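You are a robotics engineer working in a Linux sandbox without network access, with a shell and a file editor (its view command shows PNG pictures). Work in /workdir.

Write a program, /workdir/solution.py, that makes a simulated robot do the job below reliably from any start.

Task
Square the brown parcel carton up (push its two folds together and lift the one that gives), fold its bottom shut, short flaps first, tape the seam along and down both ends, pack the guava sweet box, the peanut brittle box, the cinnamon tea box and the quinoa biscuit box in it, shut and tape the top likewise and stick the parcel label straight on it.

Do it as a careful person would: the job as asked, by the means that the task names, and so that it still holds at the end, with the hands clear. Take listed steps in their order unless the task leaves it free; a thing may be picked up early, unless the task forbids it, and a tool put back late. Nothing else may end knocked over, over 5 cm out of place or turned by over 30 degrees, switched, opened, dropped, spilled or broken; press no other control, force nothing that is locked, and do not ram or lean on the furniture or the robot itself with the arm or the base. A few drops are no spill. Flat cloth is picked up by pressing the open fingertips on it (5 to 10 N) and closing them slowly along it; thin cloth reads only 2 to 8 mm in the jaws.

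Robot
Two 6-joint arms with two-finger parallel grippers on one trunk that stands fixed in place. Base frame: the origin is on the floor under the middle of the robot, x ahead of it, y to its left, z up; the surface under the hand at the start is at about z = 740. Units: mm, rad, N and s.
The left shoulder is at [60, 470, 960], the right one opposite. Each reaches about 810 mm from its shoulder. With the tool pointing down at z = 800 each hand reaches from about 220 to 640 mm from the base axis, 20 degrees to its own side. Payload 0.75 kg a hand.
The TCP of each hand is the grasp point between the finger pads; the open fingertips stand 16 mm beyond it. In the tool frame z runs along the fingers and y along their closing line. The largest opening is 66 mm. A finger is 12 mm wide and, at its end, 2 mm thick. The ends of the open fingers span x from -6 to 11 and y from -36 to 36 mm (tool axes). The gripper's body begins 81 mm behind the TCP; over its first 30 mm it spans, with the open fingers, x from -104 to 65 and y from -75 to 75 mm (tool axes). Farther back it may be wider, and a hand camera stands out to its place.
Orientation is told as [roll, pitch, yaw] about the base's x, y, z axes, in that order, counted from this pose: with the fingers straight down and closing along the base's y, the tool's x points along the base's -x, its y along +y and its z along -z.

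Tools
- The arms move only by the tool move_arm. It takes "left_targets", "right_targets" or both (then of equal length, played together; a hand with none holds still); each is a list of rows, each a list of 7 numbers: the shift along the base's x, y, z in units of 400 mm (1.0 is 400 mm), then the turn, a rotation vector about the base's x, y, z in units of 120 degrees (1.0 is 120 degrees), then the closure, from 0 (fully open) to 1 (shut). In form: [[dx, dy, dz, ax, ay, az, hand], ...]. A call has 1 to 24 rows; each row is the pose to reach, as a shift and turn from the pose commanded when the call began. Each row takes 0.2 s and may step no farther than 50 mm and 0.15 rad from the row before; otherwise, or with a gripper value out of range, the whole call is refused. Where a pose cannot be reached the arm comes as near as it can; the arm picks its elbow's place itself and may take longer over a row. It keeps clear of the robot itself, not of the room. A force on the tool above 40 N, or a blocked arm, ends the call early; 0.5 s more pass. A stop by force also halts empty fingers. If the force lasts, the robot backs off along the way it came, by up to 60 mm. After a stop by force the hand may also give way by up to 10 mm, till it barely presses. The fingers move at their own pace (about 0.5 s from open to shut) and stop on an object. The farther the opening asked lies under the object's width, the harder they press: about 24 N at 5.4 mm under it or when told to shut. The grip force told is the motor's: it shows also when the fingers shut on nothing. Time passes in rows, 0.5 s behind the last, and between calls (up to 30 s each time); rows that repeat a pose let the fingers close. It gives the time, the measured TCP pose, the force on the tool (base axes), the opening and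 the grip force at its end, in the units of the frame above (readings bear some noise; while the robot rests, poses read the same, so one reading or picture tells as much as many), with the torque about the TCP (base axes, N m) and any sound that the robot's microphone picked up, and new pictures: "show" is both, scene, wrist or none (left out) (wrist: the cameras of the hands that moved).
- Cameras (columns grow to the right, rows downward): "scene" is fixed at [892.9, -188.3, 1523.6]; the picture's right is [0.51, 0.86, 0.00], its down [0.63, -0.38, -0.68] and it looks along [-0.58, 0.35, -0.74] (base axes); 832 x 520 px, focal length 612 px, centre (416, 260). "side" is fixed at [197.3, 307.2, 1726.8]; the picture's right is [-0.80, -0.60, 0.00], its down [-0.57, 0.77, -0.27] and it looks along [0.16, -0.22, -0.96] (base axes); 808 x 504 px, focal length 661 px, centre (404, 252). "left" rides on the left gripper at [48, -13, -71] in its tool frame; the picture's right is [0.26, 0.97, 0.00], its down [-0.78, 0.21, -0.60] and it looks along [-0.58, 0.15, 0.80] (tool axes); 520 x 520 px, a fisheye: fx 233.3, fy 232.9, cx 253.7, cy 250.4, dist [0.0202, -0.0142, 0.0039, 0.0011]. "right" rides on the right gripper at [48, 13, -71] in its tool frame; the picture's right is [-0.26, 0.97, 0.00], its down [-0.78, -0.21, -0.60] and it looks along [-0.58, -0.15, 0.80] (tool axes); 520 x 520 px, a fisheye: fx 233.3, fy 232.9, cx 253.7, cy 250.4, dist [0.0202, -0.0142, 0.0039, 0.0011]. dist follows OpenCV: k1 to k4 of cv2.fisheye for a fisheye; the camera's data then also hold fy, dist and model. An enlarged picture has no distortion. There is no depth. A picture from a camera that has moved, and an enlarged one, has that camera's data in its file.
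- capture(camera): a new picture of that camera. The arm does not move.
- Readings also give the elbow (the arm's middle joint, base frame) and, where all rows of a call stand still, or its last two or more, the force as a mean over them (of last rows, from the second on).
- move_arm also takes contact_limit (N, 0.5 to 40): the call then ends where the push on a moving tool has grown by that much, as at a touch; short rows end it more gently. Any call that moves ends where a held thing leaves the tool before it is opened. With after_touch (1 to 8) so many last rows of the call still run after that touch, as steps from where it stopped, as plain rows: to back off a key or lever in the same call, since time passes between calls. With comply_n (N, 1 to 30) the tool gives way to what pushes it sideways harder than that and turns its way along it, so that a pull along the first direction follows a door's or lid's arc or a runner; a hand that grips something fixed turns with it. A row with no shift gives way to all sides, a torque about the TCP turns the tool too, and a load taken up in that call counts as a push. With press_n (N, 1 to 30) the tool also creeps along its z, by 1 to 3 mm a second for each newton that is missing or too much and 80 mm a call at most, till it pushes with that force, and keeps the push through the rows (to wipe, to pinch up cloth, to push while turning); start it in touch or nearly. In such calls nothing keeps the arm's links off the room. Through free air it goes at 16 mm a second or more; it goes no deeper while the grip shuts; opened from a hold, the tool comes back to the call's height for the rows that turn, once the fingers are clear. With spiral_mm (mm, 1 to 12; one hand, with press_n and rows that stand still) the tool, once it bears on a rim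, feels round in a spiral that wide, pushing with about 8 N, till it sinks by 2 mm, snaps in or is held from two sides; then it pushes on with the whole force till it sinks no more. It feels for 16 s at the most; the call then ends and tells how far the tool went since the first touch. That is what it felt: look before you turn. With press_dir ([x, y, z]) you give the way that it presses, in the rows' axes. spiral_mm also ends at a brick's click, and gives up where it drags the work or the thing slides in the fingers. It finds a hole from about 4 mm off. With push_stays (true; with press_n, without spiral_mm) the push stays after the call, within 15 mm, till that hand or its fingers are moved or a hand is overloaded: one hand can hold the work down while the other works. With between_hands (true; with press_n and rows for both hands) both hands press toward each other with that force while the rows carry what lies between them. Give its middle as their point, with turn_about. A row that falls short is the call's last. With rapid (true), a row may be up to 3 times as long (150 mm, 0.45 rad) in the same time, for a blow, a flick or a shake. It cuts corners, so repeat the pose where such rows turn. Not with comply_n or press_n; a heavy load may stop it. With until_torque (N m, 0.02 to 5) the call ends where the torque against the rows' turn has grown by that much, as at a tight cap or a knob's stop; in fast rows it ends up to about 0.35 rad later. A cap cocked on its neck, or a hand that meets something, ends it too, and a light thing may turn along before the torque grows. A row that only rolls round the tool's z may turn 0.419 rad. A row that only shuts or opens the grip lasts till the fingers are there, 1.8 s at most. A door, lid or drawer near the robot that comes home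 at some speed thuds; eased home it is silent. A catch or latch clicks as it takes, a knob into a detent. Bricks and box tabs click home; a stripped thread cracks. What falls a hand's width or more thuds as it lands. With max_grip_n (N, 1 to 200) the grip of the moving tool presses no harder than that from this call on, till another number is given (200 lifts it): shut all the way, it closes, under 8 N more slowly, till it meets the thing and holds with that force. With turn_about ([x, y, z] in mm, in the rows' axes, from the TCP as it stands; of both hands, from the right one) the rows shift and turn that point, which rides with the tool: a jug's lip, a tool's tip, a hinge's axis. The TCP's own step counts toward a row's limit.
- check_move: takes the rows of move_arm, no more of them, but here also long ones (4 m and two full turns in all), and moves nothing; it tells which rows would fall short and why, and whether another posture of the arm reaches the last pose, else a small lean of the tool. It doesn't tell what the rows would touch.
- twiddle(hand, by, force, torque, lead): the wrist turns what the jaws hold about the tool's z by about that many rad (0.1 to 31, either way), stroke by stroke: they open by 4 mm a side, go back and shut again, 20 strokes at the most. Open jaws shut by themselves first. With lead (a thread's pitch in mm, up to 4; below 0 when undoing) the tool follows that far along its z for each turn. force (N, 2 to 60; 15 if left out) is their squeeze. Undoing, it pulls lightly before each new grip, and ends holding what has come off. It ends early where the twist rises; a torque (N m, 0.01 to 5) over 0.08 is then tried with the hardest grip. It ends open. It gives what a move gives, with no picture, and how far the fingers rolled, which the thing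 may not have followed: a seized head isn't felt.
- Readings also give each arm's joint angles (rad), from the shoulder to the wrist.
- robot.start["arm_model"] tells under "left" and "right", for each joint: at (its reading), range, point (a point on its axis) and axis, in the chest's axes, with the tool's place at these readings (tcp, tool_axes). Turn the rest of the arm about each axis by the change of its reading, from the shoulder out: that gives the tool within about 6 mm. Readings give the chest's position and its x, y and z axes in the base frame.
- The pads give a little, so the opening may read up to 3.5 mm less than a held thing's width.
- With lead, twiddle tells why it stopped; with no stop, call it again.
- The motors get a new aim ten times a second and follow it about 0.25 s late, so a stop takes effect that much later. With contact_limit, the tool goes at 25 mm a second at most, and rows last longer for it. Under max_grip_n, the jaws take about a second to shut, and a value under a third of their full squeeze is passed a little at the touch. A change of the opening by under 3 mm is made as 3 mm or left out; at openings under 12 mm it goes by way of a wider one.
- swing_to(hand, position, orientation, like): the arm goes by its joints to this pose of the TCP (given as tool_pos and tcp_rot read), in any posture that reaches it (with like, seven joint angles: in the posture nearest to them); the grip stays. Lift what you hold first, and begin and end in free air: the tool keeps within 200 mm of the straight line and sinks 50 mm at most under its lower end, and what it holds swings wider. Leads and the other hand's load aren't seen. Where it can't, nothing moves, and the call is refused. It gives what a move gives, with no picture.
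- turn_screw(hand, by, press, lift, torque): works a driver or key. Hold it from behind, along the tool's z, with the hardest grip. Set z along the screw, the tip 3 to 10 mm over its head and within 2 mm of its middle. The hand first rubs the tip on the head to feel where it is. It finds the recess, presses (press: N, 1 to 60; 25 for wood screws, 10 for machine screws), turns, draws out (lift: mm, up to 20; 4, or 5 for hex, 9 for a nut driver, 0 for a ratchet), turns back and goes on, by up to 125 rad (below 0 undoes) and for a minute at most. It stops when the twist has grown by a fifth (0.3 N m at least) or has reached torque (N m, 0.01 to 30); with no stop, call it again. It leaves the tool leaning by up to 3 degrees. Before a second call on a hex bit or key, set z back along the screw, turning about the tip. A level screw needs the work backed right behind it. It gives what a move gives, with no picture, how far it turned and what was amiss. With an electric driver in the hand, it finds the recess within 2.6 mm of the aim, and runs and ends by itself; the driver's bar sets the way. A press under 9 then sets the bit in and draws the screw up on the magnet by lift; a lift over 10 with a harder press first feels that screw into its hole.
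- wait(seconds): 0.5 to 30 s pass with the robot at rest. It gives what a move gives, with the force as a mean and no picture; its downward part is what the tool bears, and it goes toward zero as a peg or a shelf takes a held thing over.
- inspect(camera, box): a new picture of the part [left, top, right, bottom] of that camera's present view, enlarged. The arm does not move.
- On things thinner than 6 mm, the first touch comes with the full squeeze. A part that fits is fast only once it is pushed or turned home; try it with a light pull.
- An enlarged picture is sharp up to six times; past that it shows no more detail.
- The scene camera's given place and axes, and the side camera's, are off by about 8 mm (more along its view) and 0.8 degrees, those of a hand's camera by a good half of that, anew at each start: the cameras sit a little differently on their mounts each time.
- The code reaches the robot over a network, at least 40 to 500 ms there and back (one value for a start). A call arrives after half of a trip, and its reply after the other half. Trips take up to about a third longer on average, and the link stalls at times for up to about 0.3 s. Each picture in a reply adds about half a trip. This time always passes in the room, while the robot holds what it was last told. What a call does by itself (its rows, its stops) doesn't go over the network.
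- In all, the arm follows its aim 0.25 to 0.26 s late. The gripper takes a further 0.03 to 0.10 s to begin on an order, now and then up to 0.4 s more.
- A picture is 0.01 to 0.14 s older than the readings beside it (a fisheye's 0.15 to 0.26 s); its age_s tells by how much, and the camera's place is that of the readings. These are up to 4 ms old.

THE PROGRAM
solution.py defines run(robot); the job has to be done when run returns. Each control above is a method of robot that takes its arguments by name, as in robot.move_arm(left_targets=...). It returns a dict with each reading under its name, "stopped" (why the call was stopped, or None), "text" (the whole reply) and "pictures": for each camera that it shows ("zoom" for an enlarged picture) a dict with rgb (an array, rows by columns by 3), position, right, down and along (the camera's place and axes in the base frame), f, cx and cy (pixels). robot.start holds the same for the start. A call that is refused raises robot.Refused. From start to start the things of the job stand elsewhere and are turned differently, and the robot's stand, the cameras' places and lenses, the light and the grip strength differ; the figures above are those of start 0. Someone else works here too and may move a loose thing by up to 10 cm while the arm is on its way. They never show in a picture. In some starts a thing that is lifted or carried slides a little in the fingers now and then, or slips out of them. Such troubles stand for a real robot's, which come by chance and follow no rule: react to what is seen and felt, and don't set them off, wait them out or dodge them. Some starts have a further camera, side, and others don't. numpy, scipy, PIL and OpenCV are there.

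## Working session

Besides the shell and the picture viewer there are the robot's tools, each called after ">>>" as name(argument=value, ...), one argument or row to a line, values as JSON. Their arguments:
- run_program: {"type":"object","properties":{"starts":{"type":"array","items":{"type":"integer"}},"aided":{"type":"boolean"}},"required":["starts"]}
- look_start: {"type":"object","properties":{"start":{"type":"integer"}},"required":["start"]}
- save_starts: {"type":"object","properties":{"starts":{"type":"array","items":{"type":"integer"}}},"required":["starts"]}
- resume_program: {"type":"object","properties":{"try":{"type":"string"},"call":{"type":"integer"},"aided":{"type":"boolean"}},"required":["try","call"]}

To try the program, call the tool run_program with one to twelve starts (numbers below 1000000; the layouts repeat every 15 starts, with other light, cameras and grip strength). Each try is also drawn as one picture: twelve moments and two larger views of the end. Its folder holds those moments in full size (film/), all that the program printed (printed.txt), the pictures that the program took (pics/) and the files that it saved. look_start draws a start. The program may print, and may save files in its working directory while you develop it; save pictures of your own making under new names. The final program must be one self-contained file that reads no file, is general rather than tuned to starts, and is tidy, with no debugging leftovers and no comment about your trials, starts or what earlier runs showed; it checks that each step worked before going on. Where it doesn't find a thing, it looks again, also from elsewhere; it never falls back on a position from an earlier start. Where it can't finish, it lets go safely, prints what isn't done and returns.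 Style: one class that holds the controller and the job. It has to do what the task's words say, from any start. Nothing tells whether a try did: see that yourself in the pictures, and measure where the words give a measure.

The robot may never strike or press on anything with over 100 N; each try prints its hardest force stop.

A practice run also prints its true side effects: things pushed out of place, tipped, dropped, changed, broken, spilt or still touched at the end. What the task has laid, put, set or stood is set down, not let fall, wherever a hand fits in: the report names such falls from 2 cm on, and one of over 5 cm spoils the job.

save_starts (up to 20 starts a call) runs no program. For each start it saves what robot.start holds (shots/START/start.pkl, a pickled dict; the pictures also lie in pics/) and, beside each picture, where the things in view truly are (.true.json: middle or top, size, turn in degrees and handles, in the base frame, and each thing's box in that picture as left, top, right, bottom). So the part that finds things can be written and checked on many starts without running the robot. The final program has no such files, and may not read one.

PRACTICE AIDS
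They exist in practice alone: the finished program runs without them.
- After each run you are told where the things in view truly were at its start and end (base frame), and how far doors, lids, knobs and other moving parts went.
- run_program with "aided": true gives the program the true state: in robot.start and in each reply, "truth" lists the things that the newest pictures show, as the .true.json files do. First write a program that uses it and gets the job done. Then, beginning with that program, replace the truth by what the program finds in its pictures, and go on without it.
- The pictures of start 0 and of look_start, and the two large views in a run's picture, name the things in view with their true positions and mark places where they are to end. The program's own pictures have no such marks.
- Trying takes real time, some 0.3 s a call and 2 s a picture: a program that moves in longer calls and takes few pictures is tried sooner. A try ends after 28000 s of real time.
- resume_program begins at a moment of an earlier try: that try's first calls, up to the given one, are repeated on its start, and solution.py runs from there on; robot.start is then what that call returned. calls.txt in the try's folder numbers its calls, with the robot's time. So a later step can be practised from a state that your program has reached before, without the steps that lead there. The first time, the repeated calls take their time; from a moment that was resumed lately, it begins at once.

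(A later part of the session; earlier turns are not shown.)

```bash
cd /workdir; cat src/00_head.py src/10_control.py
```

```text
"""Square, tape, pack, close and label a parcel carton with two arms.

Lengths are mm, forces N and angles rad unless a name or a docstring says degrees.
A pose is a pair (position, rotation matrix) in the base frame.
"""
from collections import namedtuple
from itertools import product

import cv2
import numpy as np
from scipy import ndimage
from scipy.sparse import csgraph
from scipy.spatial.transform import Rotation

HANDS = ("left", "right")
X, Y, Z = np.eye(3)
DOWN = np.diag([-1.0, 1.0, -1.0])
TABLE = 740.0

# Arm: link lengths, joint ranges and the stiffness of the joint servos (N mm / rad).
UPPER_ARM = np.array([59.55, 0.0, 300.0])
UPPER_LENGTH = float(np.linalg.norm(UPPER_ARM))
STRAIGHT = float(np.arctan2(UPPER_ARM[0], UPPER_ARM[2]))
FOREARM, HAND_LENGTH, FINGERTIP = 300.0, 199.8, 16.0
JOINT_RANGE = np.array([[-3.05, 3.05], [-1.81, 1.22], [0.04, 3.10],
                        [-3.05, 3.05], [-1.83, 2.19], [-3.05, 3.05]])
STIFFNESS = np.array([86.0, 330.0, 220.0, 48.0, 105.0, 30.0]) * 1e3
# The arm's weight, lumped at elbow, wrist and tool; the share of it that sags each joint and that
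# comes back as friction; and the joints' friction without load (N mm).
WEIGHTS = np.array([8.0, 7.7, 3.7])
SAG, DRAG, FRICTION = np.array([[0, 0.9, 0.5, 0.4, 0.4, 0], [0, 0.42, 0, 0, 0, 0], [130, 1400, 1600, 100, 450, 80]])
OPEN, SHUT = 0.0, 1.0
TIP = np.array([3.0, 0.0, FINGERTIP])
# Balls that enclose a finger (beside its pad) and the rest of the hand: x, y, z in the tool frame, radius.
FINGER_BALLS = np.array([[3, 1, 13, 4], [3, 3, 5, 7], [2, 7, -8, 10], [1, 10, -20, 13], [1, 14, -33, 16],
                         [0, 18, -56, 22]], float)
HAND_BALLS = np.array([[x, y, -87, 21] for x in (-7, 7) for y in (-58, -29, 29, 58)]
                      + [[0, 0, -115, 38], [0, 0, -155, 34], [0, 0, -200, 34], [50, 0, -75, 18],
                         [-45, 0, -125, 20], [-82, 0, -125, 32]], float)

CAMERA = np.array([48.0, 0.0, -71.0])
# Poses to look from at the start: x, y, z, lean, the way it leans and the hand's turn about the upright (degrees).
TOUR = {"left": [(330, 330, 1060, 0, 0, 0), (400, 600, 930, 0, 0, 0), (330, 560, 960, 35, -70, -40),
                 (420, 430, 930, 25, 180, -100), (470, 280, 900, 20, -60, -130), (400, 150, 920, 40, -70, -60),
                 (480, 200, 900, 30, 0, 10), (440, 380, 920, 25, 80, 80), (340, 250, 1000, 10, 180, 30)],
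        "right": [(330, -260, 1040, 0, 0, 0), (350, -130, 920, 0, 0, 0), (440, -100, 930, 35, 40, 60),
                  (480, -200, 900, 20, 100, 130), (400, -280, 900, 30, 90, 90), (330, -330, 930, 20, 180, 30),
                  (450, -260, 900, 25, -40, -50), (400, -180, 900, 15, 180, -20), (330, -200, 1000, 15, 60, 40)]}

GOODS = {"guava sweet box": (80, 50, 38), "peanut brittle box": (75, 45, 35),
         "cinnamon tea box": (70, 50, 40), "quinoa biscuit box": (80, 45, 36)}
BOARD, CARTON_FLOOR = 9.0, 8.0
# Hue and its tolerance (degrees) and least saturation; the label is white.
COLOURS = {"carton": (38, 17, 0.2), "gun": (0, 13, 0.3), "label": None,
           "guava sweet box": (324, 20, 0.17), "peanut brittle box": (34, 14, 0.45),
           "cinnamon tea box": (105, 30, 0.3), "quinoa biscuit box": (214, 20, 0.3)}

# Carton: x runs across the seam, away from the robot, and y along it, to the left.
# A place is (x, y, degrees). STATION is where both hands reach all flaps and both ends of the seam.
STATION = np.array([415.0, 258.0, -12.0])
PACKING = np.array([430.0, 328.0, -12.0])
FLAPS = {"left": (0, 1), "right": (0, -1), "far": (1, 0), "near": (-1, 0)}
FLAP = 76.0
# How far the carton moves to the right as it opens.
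DRIFT = 25.0
UPRIGHT, INVERTED = 103.0, 177.0
# Angle of a flap (degrees), how far from its crease a fingertip pushes it, and the force a long flap takes.
FLAP_ARC = ((0, 62, 2), (10, 61, 6), (20, 60, 7), (30, 58, 6), (45, 56, 5), (60, 53, 4), (75, 51, 3), (90, 49, 3))
# Where the creased flaps come to rest (degrees).
SHORT_REST, LONG_REST = 73, 50

# Tape gun: x runs from the middle of the handle toward the roller, z along the roll's axle.
GUN_GRASP, GUN_HUB, GUN_ROLLER = np.array([[36, 0, 29], [124, 28, 55], [230, -32, 29]])
GUN_BALLS = np.array([[151, 28, 29, 34], [97, 28, 29, 34], [124, 55, 29, 34], [124, 1, 29, 34], [230, -32, 41, 17],
                      [230, -32, 17, 17], [190, -9, 29, 30]], float)
# How it hangs in the hand: the grasp's shift along x and z, and its droop and twist (degrees).
GUN_HOLD = np.array([-4.0, -2.0, 53.0, 0.0])
GUN_WEIGHT = 3.5
# The label's height on its feeder, and how far from the seam its middle is to lie.
LABEL_HEIGHT, LABEL_SPOT = 75.0, -33.0

Step = namedtuple("Step", "p R grip push joints", defaults=(None,) * 5)
Step.__doc__ = """A waypoint of one hand. None keeps the last value; push is the force that the hand is
to exert there; with joints (True or a posture) the way there is straight in joint space."""

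Box = namedtuple("Box", "centre axes half")

Held = namedtuple("Held", "name width down origin")
Held.__doc__ = "A thing in a hand, the way that is down for it in the tool frame, and the waypoints it was taken by."

Trouble = RuntimeError


def vec(*values):
    return np.array(values, float)


def unit(v):
    v = np.asarray(v, float)
    return v / np.linalg.norm(v, axis=-1, keepdims=True)


def turn(axis, degrees):
    return Rotation.from_rotvec(unit(axis) * np.radians(degrees)).as_matrix()


def rotvec(R):
    return Rotation.from_matrix(R).as_rotvec()


def from_rotvec(v):
    return Rotation.from_rotvec(v).as_matrix()


def heading(degrees):
    return vec(np.cos(np.radians(degrees)), np.sin(np.radians(degrees)), 0.0)


def bearing(v):
    return float(np.degrees(np.arctan2(v[1], v[0])))


def wrap(degrees, period=360.0):
    return (degrees + period / 2) % period - period / 2


def leaning(toward, degrees):
    """The direction that leans from straight down toward a level direction."""
    return unit(toward) * np.sin(np.radians(degrees)) - Z * np.cos(np.radians(degrees))


def tool_axes(z, x=None, y=None):
    """The tool orientation with the fingers along z and its x or y as near as can be to the one given."""
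    z = unit(z)
    if x is not None:
        x = unit(x - z * (z @ x))
        return np.stack([x, np.cross(z, x), z], 1)
    y = unit(y - z * (z @ y))
    return np.stack([np.cross(y, z), y, z], 1)


def slanted(lean, way, roll):
    """The tool orientation that leans toward a bearing; with no roll the camera is on the upper side."""
    return turn(Z, way) @ turn(Y, -lean) @ turn(Z, roll + 180) @ DOWN


def about(axis, angle):
    c, s = np.cos(angle), np.sin(angle)
    R = np.eye(3)
    i, j = (axis + 1) % 3, (axis + 2) % 3
    R[i, i], R[i, j], R[j, i], R[j, j] = c, -s, s, c
    return R


def side_of(hand):
    return -1.0 if hand == "left" else 1.0


def within_range(q, margin=0.0):
    return q is not None and bool(np.all(q > JOINT_RANGE[:, 0] + margin) and np.all(q < JOINT_RANGE[:, 1] - margin))


def shortest_way(postures, free):
    """The shortest chain from the first posture to the second whose legs are all free; None if none is found."""
    postures, checked = np.array(postures), set()
    cost = np.linalg.norm((postures[:, None] - postures) * vec(2, 2, 1.5, 1, 1, 0.5), axis=2) + 0.2
    for _ in range(1500):
        following, chain = csgraph.dijkstra(cost, indices=1, return_predecessors=True)[1], [0]
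        if following[0] < 0:
            break
        while chain[-1] != 1:
            chain.append(following[chain[-1]])
        for i, j in zip(chain, chain[1:]):
            if (i, j) not in checked and not free(postures[i], postures[j]):
                cost[i, j] = cost[j, i] = np.inf
                break
            checked.add((i, j))
        else:
            return list(postures[chain])
    return None


def reaching(point, R, spot=TIP, **more):
    """The waypoint that brings a spot of the tool frame, the fingertips unless told, to a point."""
    return Step(point - R @ spot, R, **more)


def level_box(centre, yaw, size):
    return Box(np.asarray(centre, float), turn(Z, yaw), np.asarray(size, float) / 2)


def distance_to(boxes, points):
    """How far each of some points is from the nearest of some boxes; less than 0 inside one."""
    d = np.array([np.abs((points - box.centre) @ box.axes) - box.half for box in boxes])
    return (np.linalg.norm(np.maximum(d, 0), axis=-1) + np.minimum(d.max(-1), 0)).min(0)


def project(view, points):
    """Pixel coordinates (pixel middles at whole numbers) of points in a view."""
    d = (np.asarray(points, float) - view["p"]) @ view["R"]
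    if view["dist"] is None:
        scale = 1 / np.maximum(d[..., 2], 1e-6)
    else:
        r = np.hypot(d[..., 0], d[..., 1]) + 1e-9
        angle = np.arctan2(r, d[..., 2])
        scale = angle * np.polyval([*view["dist"][::-1], 1.0], np.minimum(angle, 1.7) ** 2) / r
    return view["centre"] + view["focal"] * d[..., :2] * scale[..., None]


def camera_rays(view, pixels):
    """Unit rays through pixels, in the camera's own axes."""
    m = (np.asarray(pixels, float) - view["centre"]) / view["focal"]
    if view["dist"] is None:
        return unit(np.concatenate([m, np.ones_like(m[..., :1])], -1))
    r = np.linalg.norm(m, axis=-1, keepdims=True) + 1e-9
    angle = r
    for _ in range(8):
        angle = r / np.polyval([*view["dist"][::-1], 1.0], angle ** 2)
    return np.concatenate([np.sin(angle) * m / r, np.cos(angle)], -1)


def placed(place, points):
    """Points of a thing's own frame, whose origin is on the table, in the base frame."""
    return vec(place[0], place[1], TABLE) + points @ about(2, np.radians(place[2])).T


def bounds(place, shape):
    """The upright box that encloses a shape and reaches down to the table."""
    low, high = shape.min((0, 1)) * vec(1, 1, 0), shape.max((0, 1))
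    return level_box(placed(place, (low + high) / 2), place[2], high - low)


def sheet(corner, side, other):
    """The outline of a parallelogram. A shape is an array of such outlines."""
    f = np.linspace(0, 1, 6, endpoint=False)[:, None]
    return corner + np.vstack([f * side, side + f * other, other + (1 - f) * side, (1 - f) * other])


def block(low, high):
    low, high = vec(*low), vec(*high)
    edges = np.diag(high - low)
    return np.array([sheet(corner, sign * edges[i - 1], sign * edges[i - 2])
                     for i in range(3) for corner, sign in ((low, 1), (high, -1))])


def tube_shape(angle, length=253.0):
    """The carton lying, with its walls at an angle (degrees); cut short, its far end is shut."""
    c, s = np.cos(np.radians(angle)), np.sin(np.radians(angle))
    corner, floor, wall, out = vec(-126.5, 110 + 75 * c, 4), -220 * Y, vec(0, -150 * c, 150 * s), vec(0, 4 * s, 4 * c)
    return np.array([sheet(corner + shift - side / 70, length * X, side * 36 / 35) for shift, side in
                     ((-4 * Z, floor), (wall + 4 * Z, floor), (out, wall), (floor - out, wall))]
                    + [sheet(corner + length * X, wall, floor)] * (length < 253))


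def on_flap(flap, angle, radius, along=0.0):
    """A point of a flap's outer face, from the middle of the rim, and that face's normal."""
    out = vec(*FLAPS[flap], 0)
    c, s = np.cos(np.radians(angle)), np.sin(np.radians(angle))
    crease = out * vec(77, 112, 0) - 3.5 * abs(out[1]) * Z + along * np.abs(np.cross(Z, out))
    normal = c * out + s * Z
    return crease + radius * (c * Z - s * out) + 2 * normal, normal


def standing_shape(height, left, right, far, near):
    """The carton standing, with the angles (degrees) of its upper flaps."""
    faces = list(block((-79, -114, 0), (79, 114, height)))
    for flap, angle in zip(FLAPS, (left, right, far, near)):
        half = 74 if flap in HANDS else 110
        corner, edge, end = (on_flap(flap, angle, *where)[0] for where in ((0, -half), (FLAP, -half), (0, half)))
        faces.append(sheet(corner + height * Z, edge - corner, end - corner))
    return np.array(faces)


def goods_shape(name, foot):
    length, width, height = GOODS[name]
    return block((-length / 2, -width / 2, foot), (length / 2, width / 2, foot + height))


def label_shape(height):
    return sheet(vec(-57, -38, height), 114 * X, 76 * Y)[None]


def gun_in_hand(hold):
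    """The gun's origin and axes in the tool frame."""
    axes = turn(Y, -hold[2]) @ turn(X, 180) @ turn(Z, hold[3])
    return -axes @ (GUN_GRASP + vec(hold[0], 0, hold[1])), axes


GUN_HANDLE = block((-64, -10.5, 15), (64, 10.5, 43.5))
BULK = {"gun": [GUN_HANDLE, block((64, -26, 0), (180, 82, 58)), block((170, -45, 0), (243, 20, 58))],
        "label": [label_shape(LABEL_HEIGHT), block((-33, -55, 0), (85, 55, LABEL_HEIGHT))]}

class ParcelPacker:
    def __init__(self, robot):
        self.robot = robot
        self.reading = robot.start
        self.zero = {h: np.zeros(6) for h in HANDS}
        self.shift = {h: np.zeros(3) for h in HANDS}
        self.mount = {h: np.zeros(6) for h in HANDS}
        self.grip = {h: OPEN for h in HANDS}
        self.push = {h: np.zeros(3) for h in HANDS}
        self.slack = {h: np.zeros(6) for h in HANDS}
        self.trim = {h: np.zeros(6) for h in HANDS}
        self.aim = {h: self.joints(h) for h in HANDS}
        self.command = {h: self.read_pose(h) for h in HANDS}
        self.synced = {h: False for h in HANDS}
        self.load = {h: np.zeros((0, 4)) for h in HANDS}
        self.tint = {h: np.ones(3) for h in HANDS}
        self.places, self.shapes = {}, {}
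        self.rim, self.hold, self.holding, self.packed, self.trail, self.mishaps = 0.0, GUN_HOLD, {}, [], [], 0
        self.things = {"table": [level_box((800, 0, TABLE - 200), 0, (1200, 3000, 400))],
                       "stand": [level_box((-30, 0, 733), 0, (420, 1200, 200))]}
        self.keep_off(625.0)

    # ------------------------------------------------------------------ kinematics

    def shoulder(self, hand):
        return vec(60.0, -470.0 * side_of(hand), 960.0) + self.shift[hand]

    def arm_chain(self, hand, q):
        """Points on and directions of the six joint axes, and the tool's pose."""
        s = side_of(hand)
        waist = about(2, s * q[0])
        elbow = self.shoulder(hand) + waist @ about(1, q[1]) @ UPPER_ARM
        fore = waist @ about(1, q[1] + q[2] - np.pi / 2)
        wrist = elbow + FOREARM * fore[:, 0]
        rolled = fore @ about(0, s * q[3])
        last = rolled @ about(1, q[4]) @ about(0, s * q[5])
        points = np.array([self.shoulder(hand), self.shoulder(hand), elbow, wrist, wrist, wrist])
        axes = np.array([s * Z, waist[:, 1], waist[:, 1], s * fore[:, 0], rolled[:, 1], s * last[:, 0]])
        return points, axes, wrist + HAND_LENGTH * last[:, 0], last @ about(1, np.pi / 2)

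    def forward(self, hand, q):
        return self.arm_chain(hand, q)[2:]

    def jacobian(self, hand, q):
        points, axes, p, _ = self.arm_chain(hand, q)
        return np.vstack([np.cross(axes, p - points).T, axes.T])

    def inverse(self, hand, p, R, near=None):
        """Elbow-up joint angles for a pose (nearest to a posture, else with the least forearm roll)."""
< truncated lines 342-466 >
... for h, r in rows.items()}
        total = len(next(iter(rows.values())))
        size = int(np.ceil(total / np.ceil(total / 22)))
        for i in range(0, total, size):
            self.play({h: r[i:i + size] for h, r in rows.items()}, options)

    def play(self, rows, options):
        targets, ends = {}, {}
        for h, path in rows.items():
            (p0, R0), q0, slack = self.command[h], self.aim[h], self.slack[h]
            last_p, last_R = p0, R0
            targets[h + "_targets"] = []
            for q, grip, push in path:
                slack, q0 = np.clip(slack + (q - q0) / 0.003, -1, 1), q
                p, R = self.motor_pose(h, self.motor_aim(h, q, slack, push))
                shift, spin = p - last_p, rotvec(R @ last_R.T)
                last_p = last_p + shift * min(1.0, 49 / (np.linalg.norm(shift) + 1e-9))
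                last_R = from_rotvec(spin * min(1.0, 0.147 / (np.linalg.norm(spin) + 1e-9))) @ last_R
                targets[h + "_targets"].append(
                    [*map(float, (last_p - p0) / 400), *map(float, rotvec(last_R @ R0.T) / np.radians(120)), float(grip)])
            ends[h] = (last_p, last_R), slack
        reply = self.call("move_arm", **targets, **options)
        reached = not reply["stopped"] and "out of reach" not in reply["text"]
        self.trail.append({h: [(self.aim[h], self.grip[h], self.push[h]), *path] for h, path in rows.items()})
        for h, path in rows.items():
            self.aim[h], self.grip[h], self.push[h] = path[-1]
            self.command[h], self.slack[h] = ends[h]
            if not reached:
                self.aim[h], self.push[h] = self.joints(h), np.zeros(3)
                self.command[h], self.synced[h] = self.read_pose(h), False
        if not reached:
            raise Trouble(f"a move was cut short ({reply['stopped'] or 'out of reach'})")

    def sync(self, hand):
        """In free air: makes the robot's commanded pose known exactly."""
        if self.synced[hand]:
            return
        q = self.motor_aim(hand, self.aim[hand], self.slack[hand], np.zeros(3))
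        p, R = self.motor_pose(hand, q)
        try:
            self.call("swing_to", hand=hand, position=p.tolist(), like=np.insert(q, 2, 0.0).tolist(),
                      orientation=Rotation.from_matrix(R @ DOWN).as_euler("xyz").tolist())
        except Trouble:
            return
        self.command[hand], self.synced[hand] = (p, R), True

    # ------------------------------------------------------------------ clearance

    def balls(self, hand, q, grip, fingers=True, loaded=True):
        """Balls (x, y, z, radius) that enclose an arm and what it holds."""
        points, _, p, R = self.arm_chain(hand, q)
        finger = FINGER_BALLS[0 if fingers else 4:] + vec(0, 33 * (1 - grip), 0, 0)
        tool = np.vstack([finger, finger * vec(1, -1, 1, 1), HAND_BALLS] + [self.load[hand]] * loaded)
        links = [[*(a + (b - a) * f), 34] for a, b in (points[1:3], points[2:4]) for f in (0.4, 0.6, 0.8, 1.0)]
        return np.vstack([np.c_[p + tool[:, :3] @ R.T, tool[:, 3]], links])

    def keep_off(self, x):
        """Marks the table beyond the work as taken."""
        self.things["background"] = [level_box((x + 300, 250, 900), 0, (600, 500, 450))]

    def clearances(self, hand, q, grip=None, skip=(), fingers=True):
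        """How near an arm in a posture comes to each known thing, to the other arm, and to tilting its load over."""
        mine = self.balls(hand, q, self.grip[hand] if grip is None else grip, fingers)
        gaps = {name: (distance_to(boxes, mine[:, :3]) - mine[:, 3]).min()
                for name, boxes in self.things.items() if name not in skip}
        base = level_box(self.shoulder(hand) - 60 * Z, 0, (170, 170, 170))
        gaps["shoulder"] = (distance_to([base], mine[:-8, :3]) - mine[:-8, 3]).min()
        if hand in self.holding:
            gaps["tilt"] = -80 - 200 * self.forward(hand, q)[1][2] @ self.holding[hand].down
        other = HANDS[hand == "left"]
        if other not in skip:
            its = self.balls(other, self.aim[other], self.grip[other])
            gaps[other] = (np.linalg.norm(mine[:, None, :3] - its[:, :3], axis=2) - mine[:, 3:] - its[:, 3]).min()
        return gaps

    def postures(self, hand, steps, samples=3):
        """For each posture of the wrist in which some waypoints can be followed, the postures on the way."""
        plain = self.inverse(hand, steps[0].p, steps[0].R)
        if plain is None:
            return
        flipped = np.r_[plain[:3], wrap(plain[3] + np.pi, 2 * np.pi), -plain[4], wrap(plain[5] + np.pi, 2 * np.pi)]
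        for start in filter(within_range, (plain, flipped)):
            way = [start]
            for step in steps[1:]:
                more = self.trace(hand, way[-1], step, np.linspace(0, 1, samples + 1)[1:])
                if more is None:
                    break
                way += more
            else:
                yield np.array(way)

    def ease(self, hand, steps):
        """How far (in mm, more or less) a way stays from the arm's limits, and its postures."""
        best = -np.inf, -np.inf, None
        for way in self.postures(hand, steps):
            limits = np.minimum(way - JOINT_RANGE[:, 0], JOINT_RANGE[:, 1] - way).min()
            stretch = (UPPER_LENGTH + FOREARM) * (1 - np.cos((way[:, 2].min() - STRAIGHT) / 2))
            margin = min(150 * limits, stretch, 150 * (np.abs(way[:, 4]).min() - 0.1), 40.0)
            merit = min(margin, 20) - 2 * np.abs(way[0] - self.aim[hand] * (hand in self.holding))[3:].max()
            best = max(best, (merit, margin, way), key=lambda entry: entry[0])
        return best[1:]

    def room(self, hand, steps, skip=(), grip=None, fingers=False, beat=-np.inf):
        """How far a way stays from the arm's limits and from other things; only the first if that's under beat."""
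        score, way = self.ease(hand, steps)
        if score <= beat:
            return score
        return min(score, *(min(self.clearances(hand, q, grip, skip, fingers).values()) for q in way[::-2]))

    def choose(self, hand, path, forms, enough=15.0, **more):
        """The first form in which a path has enough room, else the one in which it has most."""
        best = -3.0, None
        for form in forms:
            best = max(best, (self.room(hand, path(form), beat=best[0], **more), form), key=lambda pair: pair[0])
            if best[0] >= enough:
                break
        if best[1] is None:
            raise Trouble(f"the {hand} hand has no room for its next move")
        return best[1]

    def route(self, hand, step, skip=(), then=()):
        """Waypoints of a short way through free air to a pose from which further ones can be followed."""
        way = self.ease(hand, [step, *then])[1]
        if way is None:
            raise Trouble(f"the {hand} hand cannot reach {np.round(step.p)}")
        grip, dice = min(self.grip[hand], self.grip[hand] if step.grip is None else step.grip), np.random.default_rng(0)

        def gaps(q):
            return vec(*self.clearances(hand, q, grip, skip).values())

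        def clear(q):
            """The room that is asked for grows with the distance from the two ends."""
            p = self.forward(hand, q)[0]
            wanted = np.min([room - 2 + widening * np.linalg.norm(p - end) for end, room in funnels], 0)
            return np.all(gaps(q) >= np.minimum(wanted, 30))

        def free(a, b):
            fractions = dice.permutation(np.linspace(0, 1, 3 + int(np.abs(b - a).max() / 0.05)))
            return all(clear(a + (b - a) * f) for f in fractions)

        ends, stops = [self.aim[hand], way[0]], [self.inverse(hand, vec(300, -400 * side_of(hand), 1150), DOWN)]
        funnels = [(self.forward(hand, q)[0], gaps(q)) for q in ends]
        for q in ends:
            p, R = self.forward(hand, q)
            inward = unit((self.shoulder(hand) - p) * vec(1, 1, 0))
            found = (self.inverse(hand, p + up * Z + back * way, R, q) for way in (inward, -R[:, 2])
                     for up, back in ((30, 0), (0, 40), (60, 0), (110, 0), (180, 0), (260, 0), (110, 70), (200, 120)))
            stops += filter(within_range, found)
        for count, widening in ((0, 0.25), (100, 0.25), (300, 0.15), (500, 0.0)):
            more = [a + (b - a) * dice.random(6) + dice.normal(0, 0.1 + count / 1500, 6)
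                    for a, b in dice.choice(ends + stops, (count, 2))]
            way = shortest_way(ends + [q for q in stops + more if within_range(q, 0.03) and clear(q)], free)
            if way:
                leg = way[-2] - way[-1]
                slowing = [way[-1] + leg * rest / np.abs(leg).max() for rest in (0.1, 0.05, 0.02) if rest < np.abs(leg).max()]
                return [Step(grip=step.grip, joints=q) for q in (*np.repeat(way[1:-1], 2, 0), *slowing, way[-1])]
        raise Trouble(f"the {hand} hand finds no free way to {np.round(step.p)}")

    def travel(self, hand, steps, skip=()):
        """Goes through free air to the first of some waypoints, ready to follow the others."""
        self.trim[hand] = np.zeros(6)
        self.sync(hand)
        try:
            self.move(**{hand: self.route(hand, steps[0], skip, steps[1:])}, dwell=2)
        finally:
            self.trail = [{h: path for h, path in rows.items() if h != hand} for rows in self.trail if set(rows) != {hand}]
        if np.abs(self.aim[hand] - self.joints(hand)).max() > 0.3:
            self.aim[hand], self.synced[hand] = self.joints(hand), False
            raise Trouble(f"the {hand} arm has come into another posture")
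        self.trim[hand] = np.clip(self.aim[hand] - self.joints(hand), -0.02, 0.02) * (1 if hand in self.holding else 0.4)

    def settle(self, hand, before, step):
        """In free air: comes from one waypoint to another again and again, till the hand arrives where it is sent."""
        for _ in range(5):
            self.move(**{hand: [before, step]}, pace=8, dwell=2)
            if np.abs(self.lag(hand) * vec(0.5, 0.5, 1)).max() < 0.8:
                return
            if self.lag(hand)[2] > 9:
                raise Trouble(f"the {hand} hand has come down on something")
            self.trim[hand] = self.trim[hand] + self.aim[hand] - self.joints(hand)

    def feel_table(self, hand, above, down):
        """Presses the fingertips on the table, and corrects the arm's height by where they come to rest."""
        self.move(**{hand: [above, down._replace(push=-5 * Z)]}, pace=8, dwell=3)
        if abs(self.lag(hand)[2]) < 5:
            self.shift[hand] = self.shift[hand] - self.lag(hand)[2] * Z
        self.move(**{hand: above._replace(push=0 * Z)}, pace=8)

    # ------------------------------------------------------------------ cameras

    def look(self, hand):
        """A picture of a hand's camera, placed where that camera truly is."""
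        picture = self.call("capture", camera=hand)["pictures"][hand]
        p, R = self.read_pose(hand)
        u, _, vt = np.linalg.svd(np.stack([picture[k] for k in ("right", "down", "along")], 1))
        view = dict(hand=hand, rgb=picture["rgb"], q=self.read_joints(hand),
                    on_tool=(R.T @ (picture["position"] - p), R.T @ u @ vt),
                    focal=vec(picture["f"], picture["fy"]), centre=vec(picture["cx"], picture["cy"]) - 0.5,
                    dist=list(picture["dist"]),
                    arms=[(h, self.read_joints(h), 1 - self.width(h) / 66) for h in HANDS])
        return self.place(view)

    def place(self, view):
        p, R = self.forward(view["hand"], view["q"] + self.zero[view["hand"]])
        mount = self.mount[view["hand"]]
        view["tool"] = p, R
        view["p"] = p + R @ (view["on_tool"][0] + mount[:3])
        view["R"] = R @ from_rotvec(mount[3:]) @ view["on_tool"][1]
        return view

    def calibrate(self, views):
        """Fits the joints' zero points and the cameras' mounts to the features that the views share.
        The tool's position is taken to read true straight ahead of each shoulder."""
        sift, found = cv2.SIFT_create(1800, contrastThreshold=0.02), []
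        for view in views:
            grey = cv2.resize(cv2.cvtColor(view["rgb"], cv2.COLOR_RGB2GRAY), None, fx=2, fy=2,
                              interpolation=cv2.INTER_CUBIC)
            keys, marks = sift.detectAndCompute(grey, None)
            pixels = (np.array([k.pt for k in keys]) - 0.75) / 2
            found.append((pixels, camera_rays(view, pixels), np.sqrt(marks / marks.sum(1, keepdims=True))))
        first, second, rays_a, rays_b = [], [], [], []
        for i, (pixels, rays, marks) in enumerate(found):
            for j, (pixels_j, rays_j, marks_j) in enumerate(found[:i]):
                if np.linalg.norm(views[i]["p"] - views[j]["p"]) < 25:
                    continue
                likeness = marks @ marks_j.T
                best = likeness.argmax(1)
                gaps = np.sqrt(np.maximum(2 - 2 * np.partition(likeness, -2, axis=1)[:, -2:], 1e-6))
                good = np.flatnonzero((gaps[:, 1] < 0.75 * gaps[:, 0])
                                      & (likeness.argmax(0)[best] == np.arange(len(best)))
                                      & (np.linalg.norm(pixels - pixels_j[best], axis=1) > 4))
                first += [i] * len(good)
                second += [j] * len(good)
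                rays_a.append(rays[good])
                rays_b.append(rays_j[best[good]])
        rays_a, rays_b, first, second = np.vstack(rays_a), np.vstack(rays_b), np.array(first), np.array(second)
        spread = np.tile(np.r_[np.radians([0.4, 0.4, 0.4, 2, 2, 2]), 3, 3, 3, np.radians([0.4, 0.4, 0.4])], 2)

        ahead = {h: self.inverse(h, self.shoulder(h) + vec(380, 0, -110), DOWN) for h in HANDS}

        def misfit(x):
            for h, part in zip(HANDS, (x * spread).reshape(2, 12)):
                self.zero[h], self.mount[h] = part[:6], part[6:]
                self.shift[h] = self.forward(h, ahead[h])[0] - self.forward(h, ahead[h] + self.zero[h])[0]
            places, axes = (np.array([self.place(v)[k] for v in views]) for k in "pR")
            a = np.einsum("nij,nj->ni", axes[first], rays_a)
            b = np.einsum("nij,nj->ni", axes[second], rays_b)
            base = unit(places[second] - places[first])
            na, nb = np.cross(base, a), np.cross(base, b)
            return (na * b).sum(1) / np.sqrt((na ** 2).sum(1) + (nb ** 2).sum(1) + 1e-4)

        x = np.zeros(24)
        for scale in (0.06, 0.04, 0.03, 0.02, 0.015, 0.01, 0.007, 0.005, 0.003, 0.002, 0.002, 0.002, 0.002):
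            r = misfit(x)
            J = np.stack([(misfit(x + 1e-3 * e) - r) / 1e-3 for e in np.eye(24)], 1)
            weight = 0.3 / (1 + (r / scale) ** 2) ** 2 / scale ** 2
            x = x - np.linalg.solve(J.T @ (J * weight[:, None]) + np.eye(24), J.T @ (weight * r) + x)
        return int((np.abs(misfit(x)) < 0.003).sum())
```

```bash
cd /workdir; sed -n 48,178p src/10_control.py
```

```text
    def inverse(self, hand, p, R, near=None):
        """Elbow-up joint angles for a pose (nearest to a posture, else with the least forearm roll)."""
        s = side_of(hand)
        w = p - HAND_LENGTH * R[:, 2] - self.shoulder(hand)
        upper, reach = UPPER_LENGTH, np.linalg.norm(w)
        if not 60 < reach < upper + FOREARM - 0.2:
            return None
        waist = np.arctan2(w[1], w[0])
        lift = (np.arctan2(np.hypot(w[0], w[1]), w[2]) - STRAIGHT
                - np.arccos((upper ** 2 + reach ** 2 - FOREARM ** 2) / (2 * upper * reach)))
        bend = np.pi + STRAIGHT - np.arccos((upper ** 2 + FOREARM ** 2 - reach ** 2) / (2 * upper * FOREARM))
        M = (about(2, waist) @ about(1, lift + bend - np.pi / 2)).T @ R @ about(1, -np.pi / 2)
        postures = []
        for f in (1, -1):
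            q = vec(s * waist, lift, bend, s * np.arctan2(f * M[1, 0], -f * M[2, 0]),
                    f * np.arccos(np.clip(M[0, 0], -1, 1)), s * np.arctan2(f * M[0, 1], f * M[0, 2]))
            if near is not None:
                q[[3, 5]] += 2 * np.pi * np.round((near - q)[[3, 5]] / (2 * np.pi))
            postures.append(q)
        return min(postures, key=lambda q: abs(q[3]) if near is None else np.abs(q - near).sum())

    def motor_pose(self, hand, q):
        """The pose that the robot reads at some motor angles."""
        p, R = self.forward(hand, q)
        return p - self.shift[hand], R

    # ------------------------------------------------------------------ readings

    def call(self, name, **arguments):
        try:
            reply = getattr(self.robot, name)(**arguments)
        except self.robot.Refused as refusal:
            raise Trouble(f"the robot refuses a call ({refusal})") from None
        if "left_tool_pos" in reply:
            self.reading = reply
        return reply

    def read_pose(self, hand):
        angles = self.reading[hand + "_tcp_rot"]
        return vec(*self.reading[hand + "_tool_pos"]), Rotation.from_euler("xyz", angles).as_matrix() @ DOWN

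    def read_joints(self, hand):
        q = vec(*self.reading[hand + "_joint angles"])[[0, 1, 3, 4, 5, 6]]
        for _ in range(2):
            p, R = self.motor_pose(hand, q)
            told_p, told_R = self.read_pose(hand)
            J = self.jacobian(hand, q) * vec(1, 1, 1, 200, 200, 200)[:, None]
            gap = np.r_[told_p - p, 200 * rotvec(told_R @ R.T)]
            q = q + np.linalg.solve(J.T @ J + 400 * np.eye(6), J.T @ gap)
        return q

    def joints(self, hand):
        return self.read_joints(hand) + self.zero[hand]

    def pose(self, hand):
        """Where the tool truly is."""
        return self.forward(hand, self.joints(hand))

    def aimed(self, hand):
        """Where the tool was last sent."""
        return self.forward(hand, self.aim[hand])

    def lag(self, hand):
        return self.pose(hand)[0] - self.aimed(hand)[0]

    def width(self, hand):
        return self.reading[hand + "_grip_width"]

    # ------------------------------------------------------------------ motion

    def motor_aim(self, hand, q, slack, push):
        """The motor angles that bring the joints to q against sag, friction and a force on the tool."""
        points, axes, p, _ = self.arm_chain(hand, q)
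        weight = sum(np.cross(axes, lump - points)[:, 2] * force * (np.arange(6) < carriers)
                     for lump, force, carriers in zip((points[2], points[3], p), WEIGHTS, (2, 3, 6)))
        torque = self.jacobian(hand, q)[:3].T @ push + SAG * weight + (FRICTION + DRAG * np.abs(weight)) * slack
        return q - self.zero[hand] + torque / STIFFNESS + self.trim[hand]

    def trace(self, hand, q, step, fractions):
        """The postures at some fractions of the way from q to a waypoint; None if one is out of reach."""
        p0, R0 = self.forward(hand, q)
        p1 = p0 if step.p is None else step.p
        R1 = R0 if step.R is None else step.R
        if step.joints is not None:
            goal = self.inverse(hand, p1, R1) if step.joints is True else step.joints
            return [q + (goal - q) * f for f in fractions] if within_range(goal) else None
        spin, way = rotvec(R1 @ R0.T), []
        for f in fractions:
            q = self.inverse(hand, p0 + (p1 - p0) * f, from_rotvec(spin * f) @ R0, q)
            if not within_range(q):
                return None
            way.append(q)
        return way

    def plan(self, paths, pace, spin):
        """Cuts the waypoints of one or both hands into rows of (posture, grip, push)."""
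        rows = {h: [(self.aim[h], self.grip[h], self.push[h])] for h in paths}
        for i in range(max(map(len, paths.values()))):
            steps = {h: path[i] if i < len(path) else Step() for h, path in paths.items()}
            count = 1
            for h, step in steps.items():
                q, _, push = rows[h][-1]
                way = self.trace(h, q, step, np.linspace(0, 1, 9))
                if way is None:
                    raise Trouble(f"the {h} hand cannot reach {np.round(step.p if step.p is not None else 0)}")
                for a, b in zip(way, way[1:]):
                    (pa, Ra), (pb, Rb) = self.forward(h, a), self.forward(h, b)
                    count = max(count, 8 * np.linalg.norm(pb - pa) / pace, 8 * np.abs(b - a).max() / 0.25,
                                8 * np.linalg.norm(rotvec(Rb @ Ra.T)) / spin)
                if step.push is not None:
                    count = max(count, np.linalg.norm(step.push - push) / 4)
            fractions = np.linspace(0, 1, int(np.ceil(count - 1e-3)) + 1)[1:]
            for h, step in steps.items():
                q, grip, push = rows[h][-1]
                way = self.trace(h, q, step, fractions)
                if way is None:
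                    raise Trouble(f"the {h} hand cannot follow its way")
                end = push if step.push is None else step.push
                rows[h] += [(q, grip if step.grip is None else step.grip, push + (end - push) * f)
                            for q, f in zip(way, fractions)]
        return {h: r[1:] for h, r in rows.items()}

    def move(self, left=None, right=None, pace=30.0, spin=0.11, dwell=0, **options):
        """Moves along waypoints at pace mm and spin rad a row. Raises Trouble if it is stopped."""
        paths = {h: [p] if isinstance(p, Step) else list(p) for h, p in zip(HANDS, (left, right)) if p is not None}
        rows = self.plan(paths, pace, spin)
        rows = {h: r + r[-1:] * dwell for h, r in rows.items()}
        total = len(next(iter(rows.values())))
        size = int(np.ceil(total / np.ceil(total / 22)))
        for i in range(0, total, size):
            self.play({h: r[i:i + size] for h, r in rows.items()}, options)
```

```bash
cd /workdir; cat src/15_sight.py src/20_survey.py
```

```text
    # ------------------------------------------------------------------ finding things

    def unhidden(self, view):
        """The rays of a view's pixels in the base frame, and which pixels the arms leave free."""
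        if "free" not in view:
            rows, columns = view["rgb"].shape[:2]
            pixels = np.stack(np.meshgrid(np.arange(columns), np.arange(rows)), -1)
            rays = (camera_rays(view, pixels) @ view["R"].T).astype(np.float32)
            free = (np.linalg.norm(pixels - view["centre"], axis=-1) < 1.1 * view["focal"][0])
            for hand, q, grip in view["arms"]:
                for *centre, radius in self.balls(hand, q + self.zero[hand], grip, loaded=hand != view["hand"]):
                    way = centre - view["p"]
                    distance = np.linalg.norm(way)
                    if distance > radius + 22:
                        free &= rays @ way.astype(np.float32) < np.sqrt(distance ** 2 - (radius + 2) ** 2)
            view["rays"], view["free"] = rays, free
        return view["rays"], view["free"]

    def balance(self, hand, views):
        """Takes a camera's colour cast from the grey table, the coolest of the common colours on it."""
        spots = np.stack(np.meshgrid(np.arange(350, 600, 10.0), np.arange(-500, 800, 10.0), TABLE), -1).reshape(-1, 3)
        colours = []
        for view in views:
            columns, rows = np.clip(project(view, spots), 0, len(view["rgb"]) - 1).astype(int).T
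            colours += [c / c.mean() for c in view["rgb"][rows, columns][self.unhidden(view)[1][rows, columns]]
                        if 60 < c.min() and c.max() < 235]
        colours.sort(key=lambda c: c[0] / c[2])
        self.tint[hand] = np.median(colours[len(colours) // 10:len(colours) * 4 // 10], 0)

    def evidence(self, view, colour):
        """For each pixel, how far it speaks for (up to 1) or against (down to -1) a colour; glare says nothing."""
        rgb, free = cv2.GaussianBlur(view["rgb"].astype(np.float32), (0, 0), 0.7), self.unhidden(view)[1]
        if colour is None:
            return np.clip((rgb.min(2) - 225) / 10, -1, 1) * free
        cast = 1 + (self.tint[view["hand"]] - 1) * np.clip((255 - rgb) / 90, 0, 1)
        hue, saturation, value = cv2.split(cv2.cvtColor((rgb / cast).astype(np.float32), cv2.COLOR_RGB2HSV))
        match = np.minimum((colour[1] - np.abs(wrap(hue - colour[0]))) / 4, (saturation - colour[2]) / 0.1)
        return np.clip(match, np.clip((rgb.min(2) - 220) / 20, -1, 0), 1) * np.clip((value - 20) / 25, 0, 1) * free

    def learn(self, view, faces):
        """The same, from the colours that a view has just inside and just outside the outline of some faces."""
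        mask, free = self.silhouette(view, faces), self.unhidden(view)[1]
        depth = cv2.distanceTransform(mask, cv2.DIST_L2, 3) - cv2.distanceTransform(1 - mask, cv2.DIST_L2, 3)
        bins = (np.sqrt(view["rgb"] / 256) * 32).astype(int) @ (1024, 32, 1)
        inside, outside = (ndimage.gaussian_filter(np.bincount(bins[zone & free], minlength=32 ** 3)
                                                   .reshape(32, 32, 32) / (np.sum(zone & free) + 50), 0.7).ravel()
                           for zone in ((depth > 2) & (depth < 40), (depth < -2) & (depth > -18)))
        return ((inside - outside) / (inside + outside + 1e-4))[bins].astype(np.float32) * free

    @staticmethod
    def silhouette(view, faces):
        mask = np.zeros(view["rgb"].shape[:2], np.uint8)
        for face in np.round(16 * np.clip(project(view, faces), -500, 1000)).astype(np.int32):
            cv2.fillPoly(mask, [face], 1, shift=4)
        return mask

    def agreement(self, views, maps, faces):
        """The evidence inside the silhouettes of some faces."""
        masks = (self.silhouette(view, faces) for view in views)
        return sum(cv2.mean(evidence, mask)[0] * cv2.countNonZero(mask) for evidence, mask in zip(maps, masks))

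    def sharpness(self, views, maps, faces):
        """How clearly the outline of some faces shows: 1 at best, 0 or less where it doesn't."""
        contrast, length = 0.0, 150.0
        for view, evidence in zip(views, maps):
            mask, brush = self.silhouette(view, faces), np.ones((9, 9), np.uint8)
            band = 2.0 * mask - cv2.erode(mask, brush) - cv2.dilate(mask, brush)
            contrast, length = contrast + (band * evidence).sum(), length + np.abs(band * evidence).sum()
        return contrast / length

    @staticmethod
    def climb(merit, start, steps, finest):
        """The nearest maximum of a function, by trying steps that are halved in turn."""
        best, steps = (merit(start), start), np.diag(steps)
        while steps[0, 0] >= finest:
            before = best[0]
            for step in steps:
                best = max([best] + [(merit(x), x) for x in (best[1] + step, best[1] - step)], key=lambda t: t[0])
            if best[0] <= before:
                steps = steps / 2
        return best

    def search(self, views, maps, shape, near, radius):
        """The place in a circle at which a shape fits best, as seen from above."""
        cell, reach = 5.0, np.linalg.norm(shape[..., :2], axis=-1).max() + 20
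        half, count = int(reach / cell), int((radius + reach) / cell)
        x, y = np.meshgrid(*(c + cell * np.arange(-count, count + 1) for c in near[:2]))
        plane = np.stack([x, y, np.full_like(x, TABLE + shape[..., 2].max())], -1)
        seen = [cv2.remap(evidence, project(view, plane).astype(np.float32), None, cv2.INTER_LINEAR)
                for view, evidence in zip(views, maps)]
        above = sum(seen) / (sum(map(np.abs, seen)) + 0.5)
        allowed, found = np.hypot(x - near[0], y - near[1]) <= radius, []
        for yaw in range(-90, 90, 9):
            template = np.zeros((2 * half + 1,) * 2, np.uint8)
            for face in np.round(placed((0, 0, yaw), shape)[..., :2] / cell + half).astype(np.int32):
                cv2.fillPoly(template, [face], 1)
            ring = cv2.dilate(template, np.ones((7, 7), np.uint8)) - template
            score = cv2.filter2D(above, -1, template / template.sum() - 0.6 * ring / ring.sum()) - 9 * ~allowed
            found.append((score.max(), x.flat[score.argmax()], y.flat[score.argmax()], yaw))
        return vec(*max(found)[1:])

    def fit(self, views, maps, shapes, starts):
        """Where one of some shapes agrees best with the evidence, and which."""
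        return max(((*self.climb(lambda place: self.agreement(views, maps, placed(place, shape)),
                                 start, vec(4, 4, 2), 0.25), index)
                    for index, shape in enumerate(shapes) for start in starts), key=lambda fit: fit[0])[1:]

    def find(self, name, views, shapes, radius=130.0):
        """Finds a thing around its noted place and tells which of some shapes it has; None if it doesn't show."""
        maps, near = [self.evidence(view, COLOURS[name]) for view in views], self.places[name]
        place, index = self.fit(views, maps, shapes, [near, self.search(views, maps, self.shapes[name], near, radius)])
        faces = placed(place, shapes[index])
        self.share = (self.agreement(views, [np.maximum(evidence, 0) for evidence in maps], faces)
                 / (self.agreement(views, [np.abs(evidence) for evidence in maps], faces) + 200))
        maps = [self.learn(view, faces) for view in views]
        place, index = self.fit(views, maps, shapes, [place])
        self.quality = self.sharpness(views, maps, placed(place, shapes[index]))
        if self.quality < 0.45 or self.share < 0.2:
            return None
        self.note(name, vec(*place[:2], near[2] + wrap(place[2] - near[2], 180)), shapes[index])
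        return index

    def note(self, name, place, shape):
        self.places[name], self.shapes[name] = vec(*place), shape
        self.things[name] = [bounds(place, part) for part in BULK.get(name, [shape])]

    def watch(self, hand, target, distance=330.0, way=None, leans=(25, 40, 55, 10)):
        """Takes a hand to where its camera sees a point well."""
        way = bearing(target - self.shoulder(hand)) if way is None else way

        def path(form):
            R = slanted(form[1], way + form[0], 180)
            return [reaching(target - form[2] * R[:, 2], R, CAMERA, grip=OPEN)]

        forms = product((0, 20, -20, 45, -45), leans, (distance, distance + 60))
        self.travel(hand, path(self.choose(hand, path, forms, enough=25.0, grip=OPEN, fingers=True)))

    def locate(self, name, shapes=None, hands=HANDS):
        """Looks for a thing, from other sides and farther off if need be, and tells which shape it has."""
        target, near = self.things[name][0].centre, 180 + 0.9 * np.linalg.norm(self.things[name][0].half)
        for swing in (0, 35, -35):
            for h in hands:
                self.watch(h, target, near + 2 * abs(swing), bearing(target - self.shoulder(h)) + swing)
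            index = self.find(name, [self.look(h) for h in hands], shapes or [self.shapes[name]], 130 + 4 * abs(swing))
            if index is not None:
                return index
        raise Trouble(f"the {name} cannot be found")

    def confirm(self, name, hands):
        """A last look from close by; raises Trouble if a thing isn't where it was."""
        place, shape = self.places[name], self.shapes[name]
        if self.find(name, [self.look(h) for h in hands], [shape]) is not None:
            if np.abs(placed(self.places[name], shape) - placed(place, shape)).max() > 4 + 0.07 * np.abs(shape).max():
                raise Trouble(f"the {name} has moved")
            self.note(name, place, shape)

    # ------------------------------------------------------------------ survey

    def tour(self):
        """Looks at the table with both hands from many sides and calibrates on those pictures."""
        self.move(*(Step(vec(330, -300 * side_of(h), 1040), DOWN, joints=True) for h in HANDS))
        for h in HANDS:
            self.sync(h)
        views = []
        for pair in zip(*TOUR.values()):
            self.move(*(Step(vec(x, y, z), turn(np.cross(heading(way), Z), lean) @ turn(Z, spin) @ DOWN, joints=True)
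                        for x, y, z, lean, way, spin in pair), dwell=2)
            views += [self.look(h) for h in HANDS]
        if self.calibrate(views) < 300:
            raise Trouble("the cameras' pictures do not fit together")
        for h in HANDS:
            self.aim[h] = self.aim[h] + self.zero[h]
            self.balance(h, [view for view in views if view["hand"] == h])
        return views

    def survey(self):
        """Finds all things of the job."""
        views = self.tour()
        wanted = [("carton", tube_shape(2), 200, "left"), ("gun", GUN_HANDLE, 500, "left"),
                  ("label", label_shape(LABEL_HEIGHT), 0, "right")]
        for name, shape, y, hand in wanted + [(name, goods_shape(name, BOARD), -130, "right") for name in GOODS]:
            self.note(name, (440, y, 0), shape)
            if self.find(name, views, [shape], 330) is None:
                self.locate(name, hands=[hand])
        self.keep_off(max(625.0, 15 + placed(self.places["carton"], self.shapes["carton"])[..., 0].max()))
        places = np.array([self.places[name] for name in GOODS])
        yaw = bearing(sum(heading(2 * place[2]) for place in places)) / 2
        self.note("board", (*places[:, :2].mean(0), yaw), block((-110, -85, 0), (110, 85, BOARD)))
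        return True

    def free_space(self, name, place, shape):
        """How far a shape at a place stays from all other things."""
        points = placed(place, shape).reshape(-1, 3)
        return min(distance_to(boxes, points).min() for other, boxes in self.things.items()
                   if other not in (name, "table"))
```

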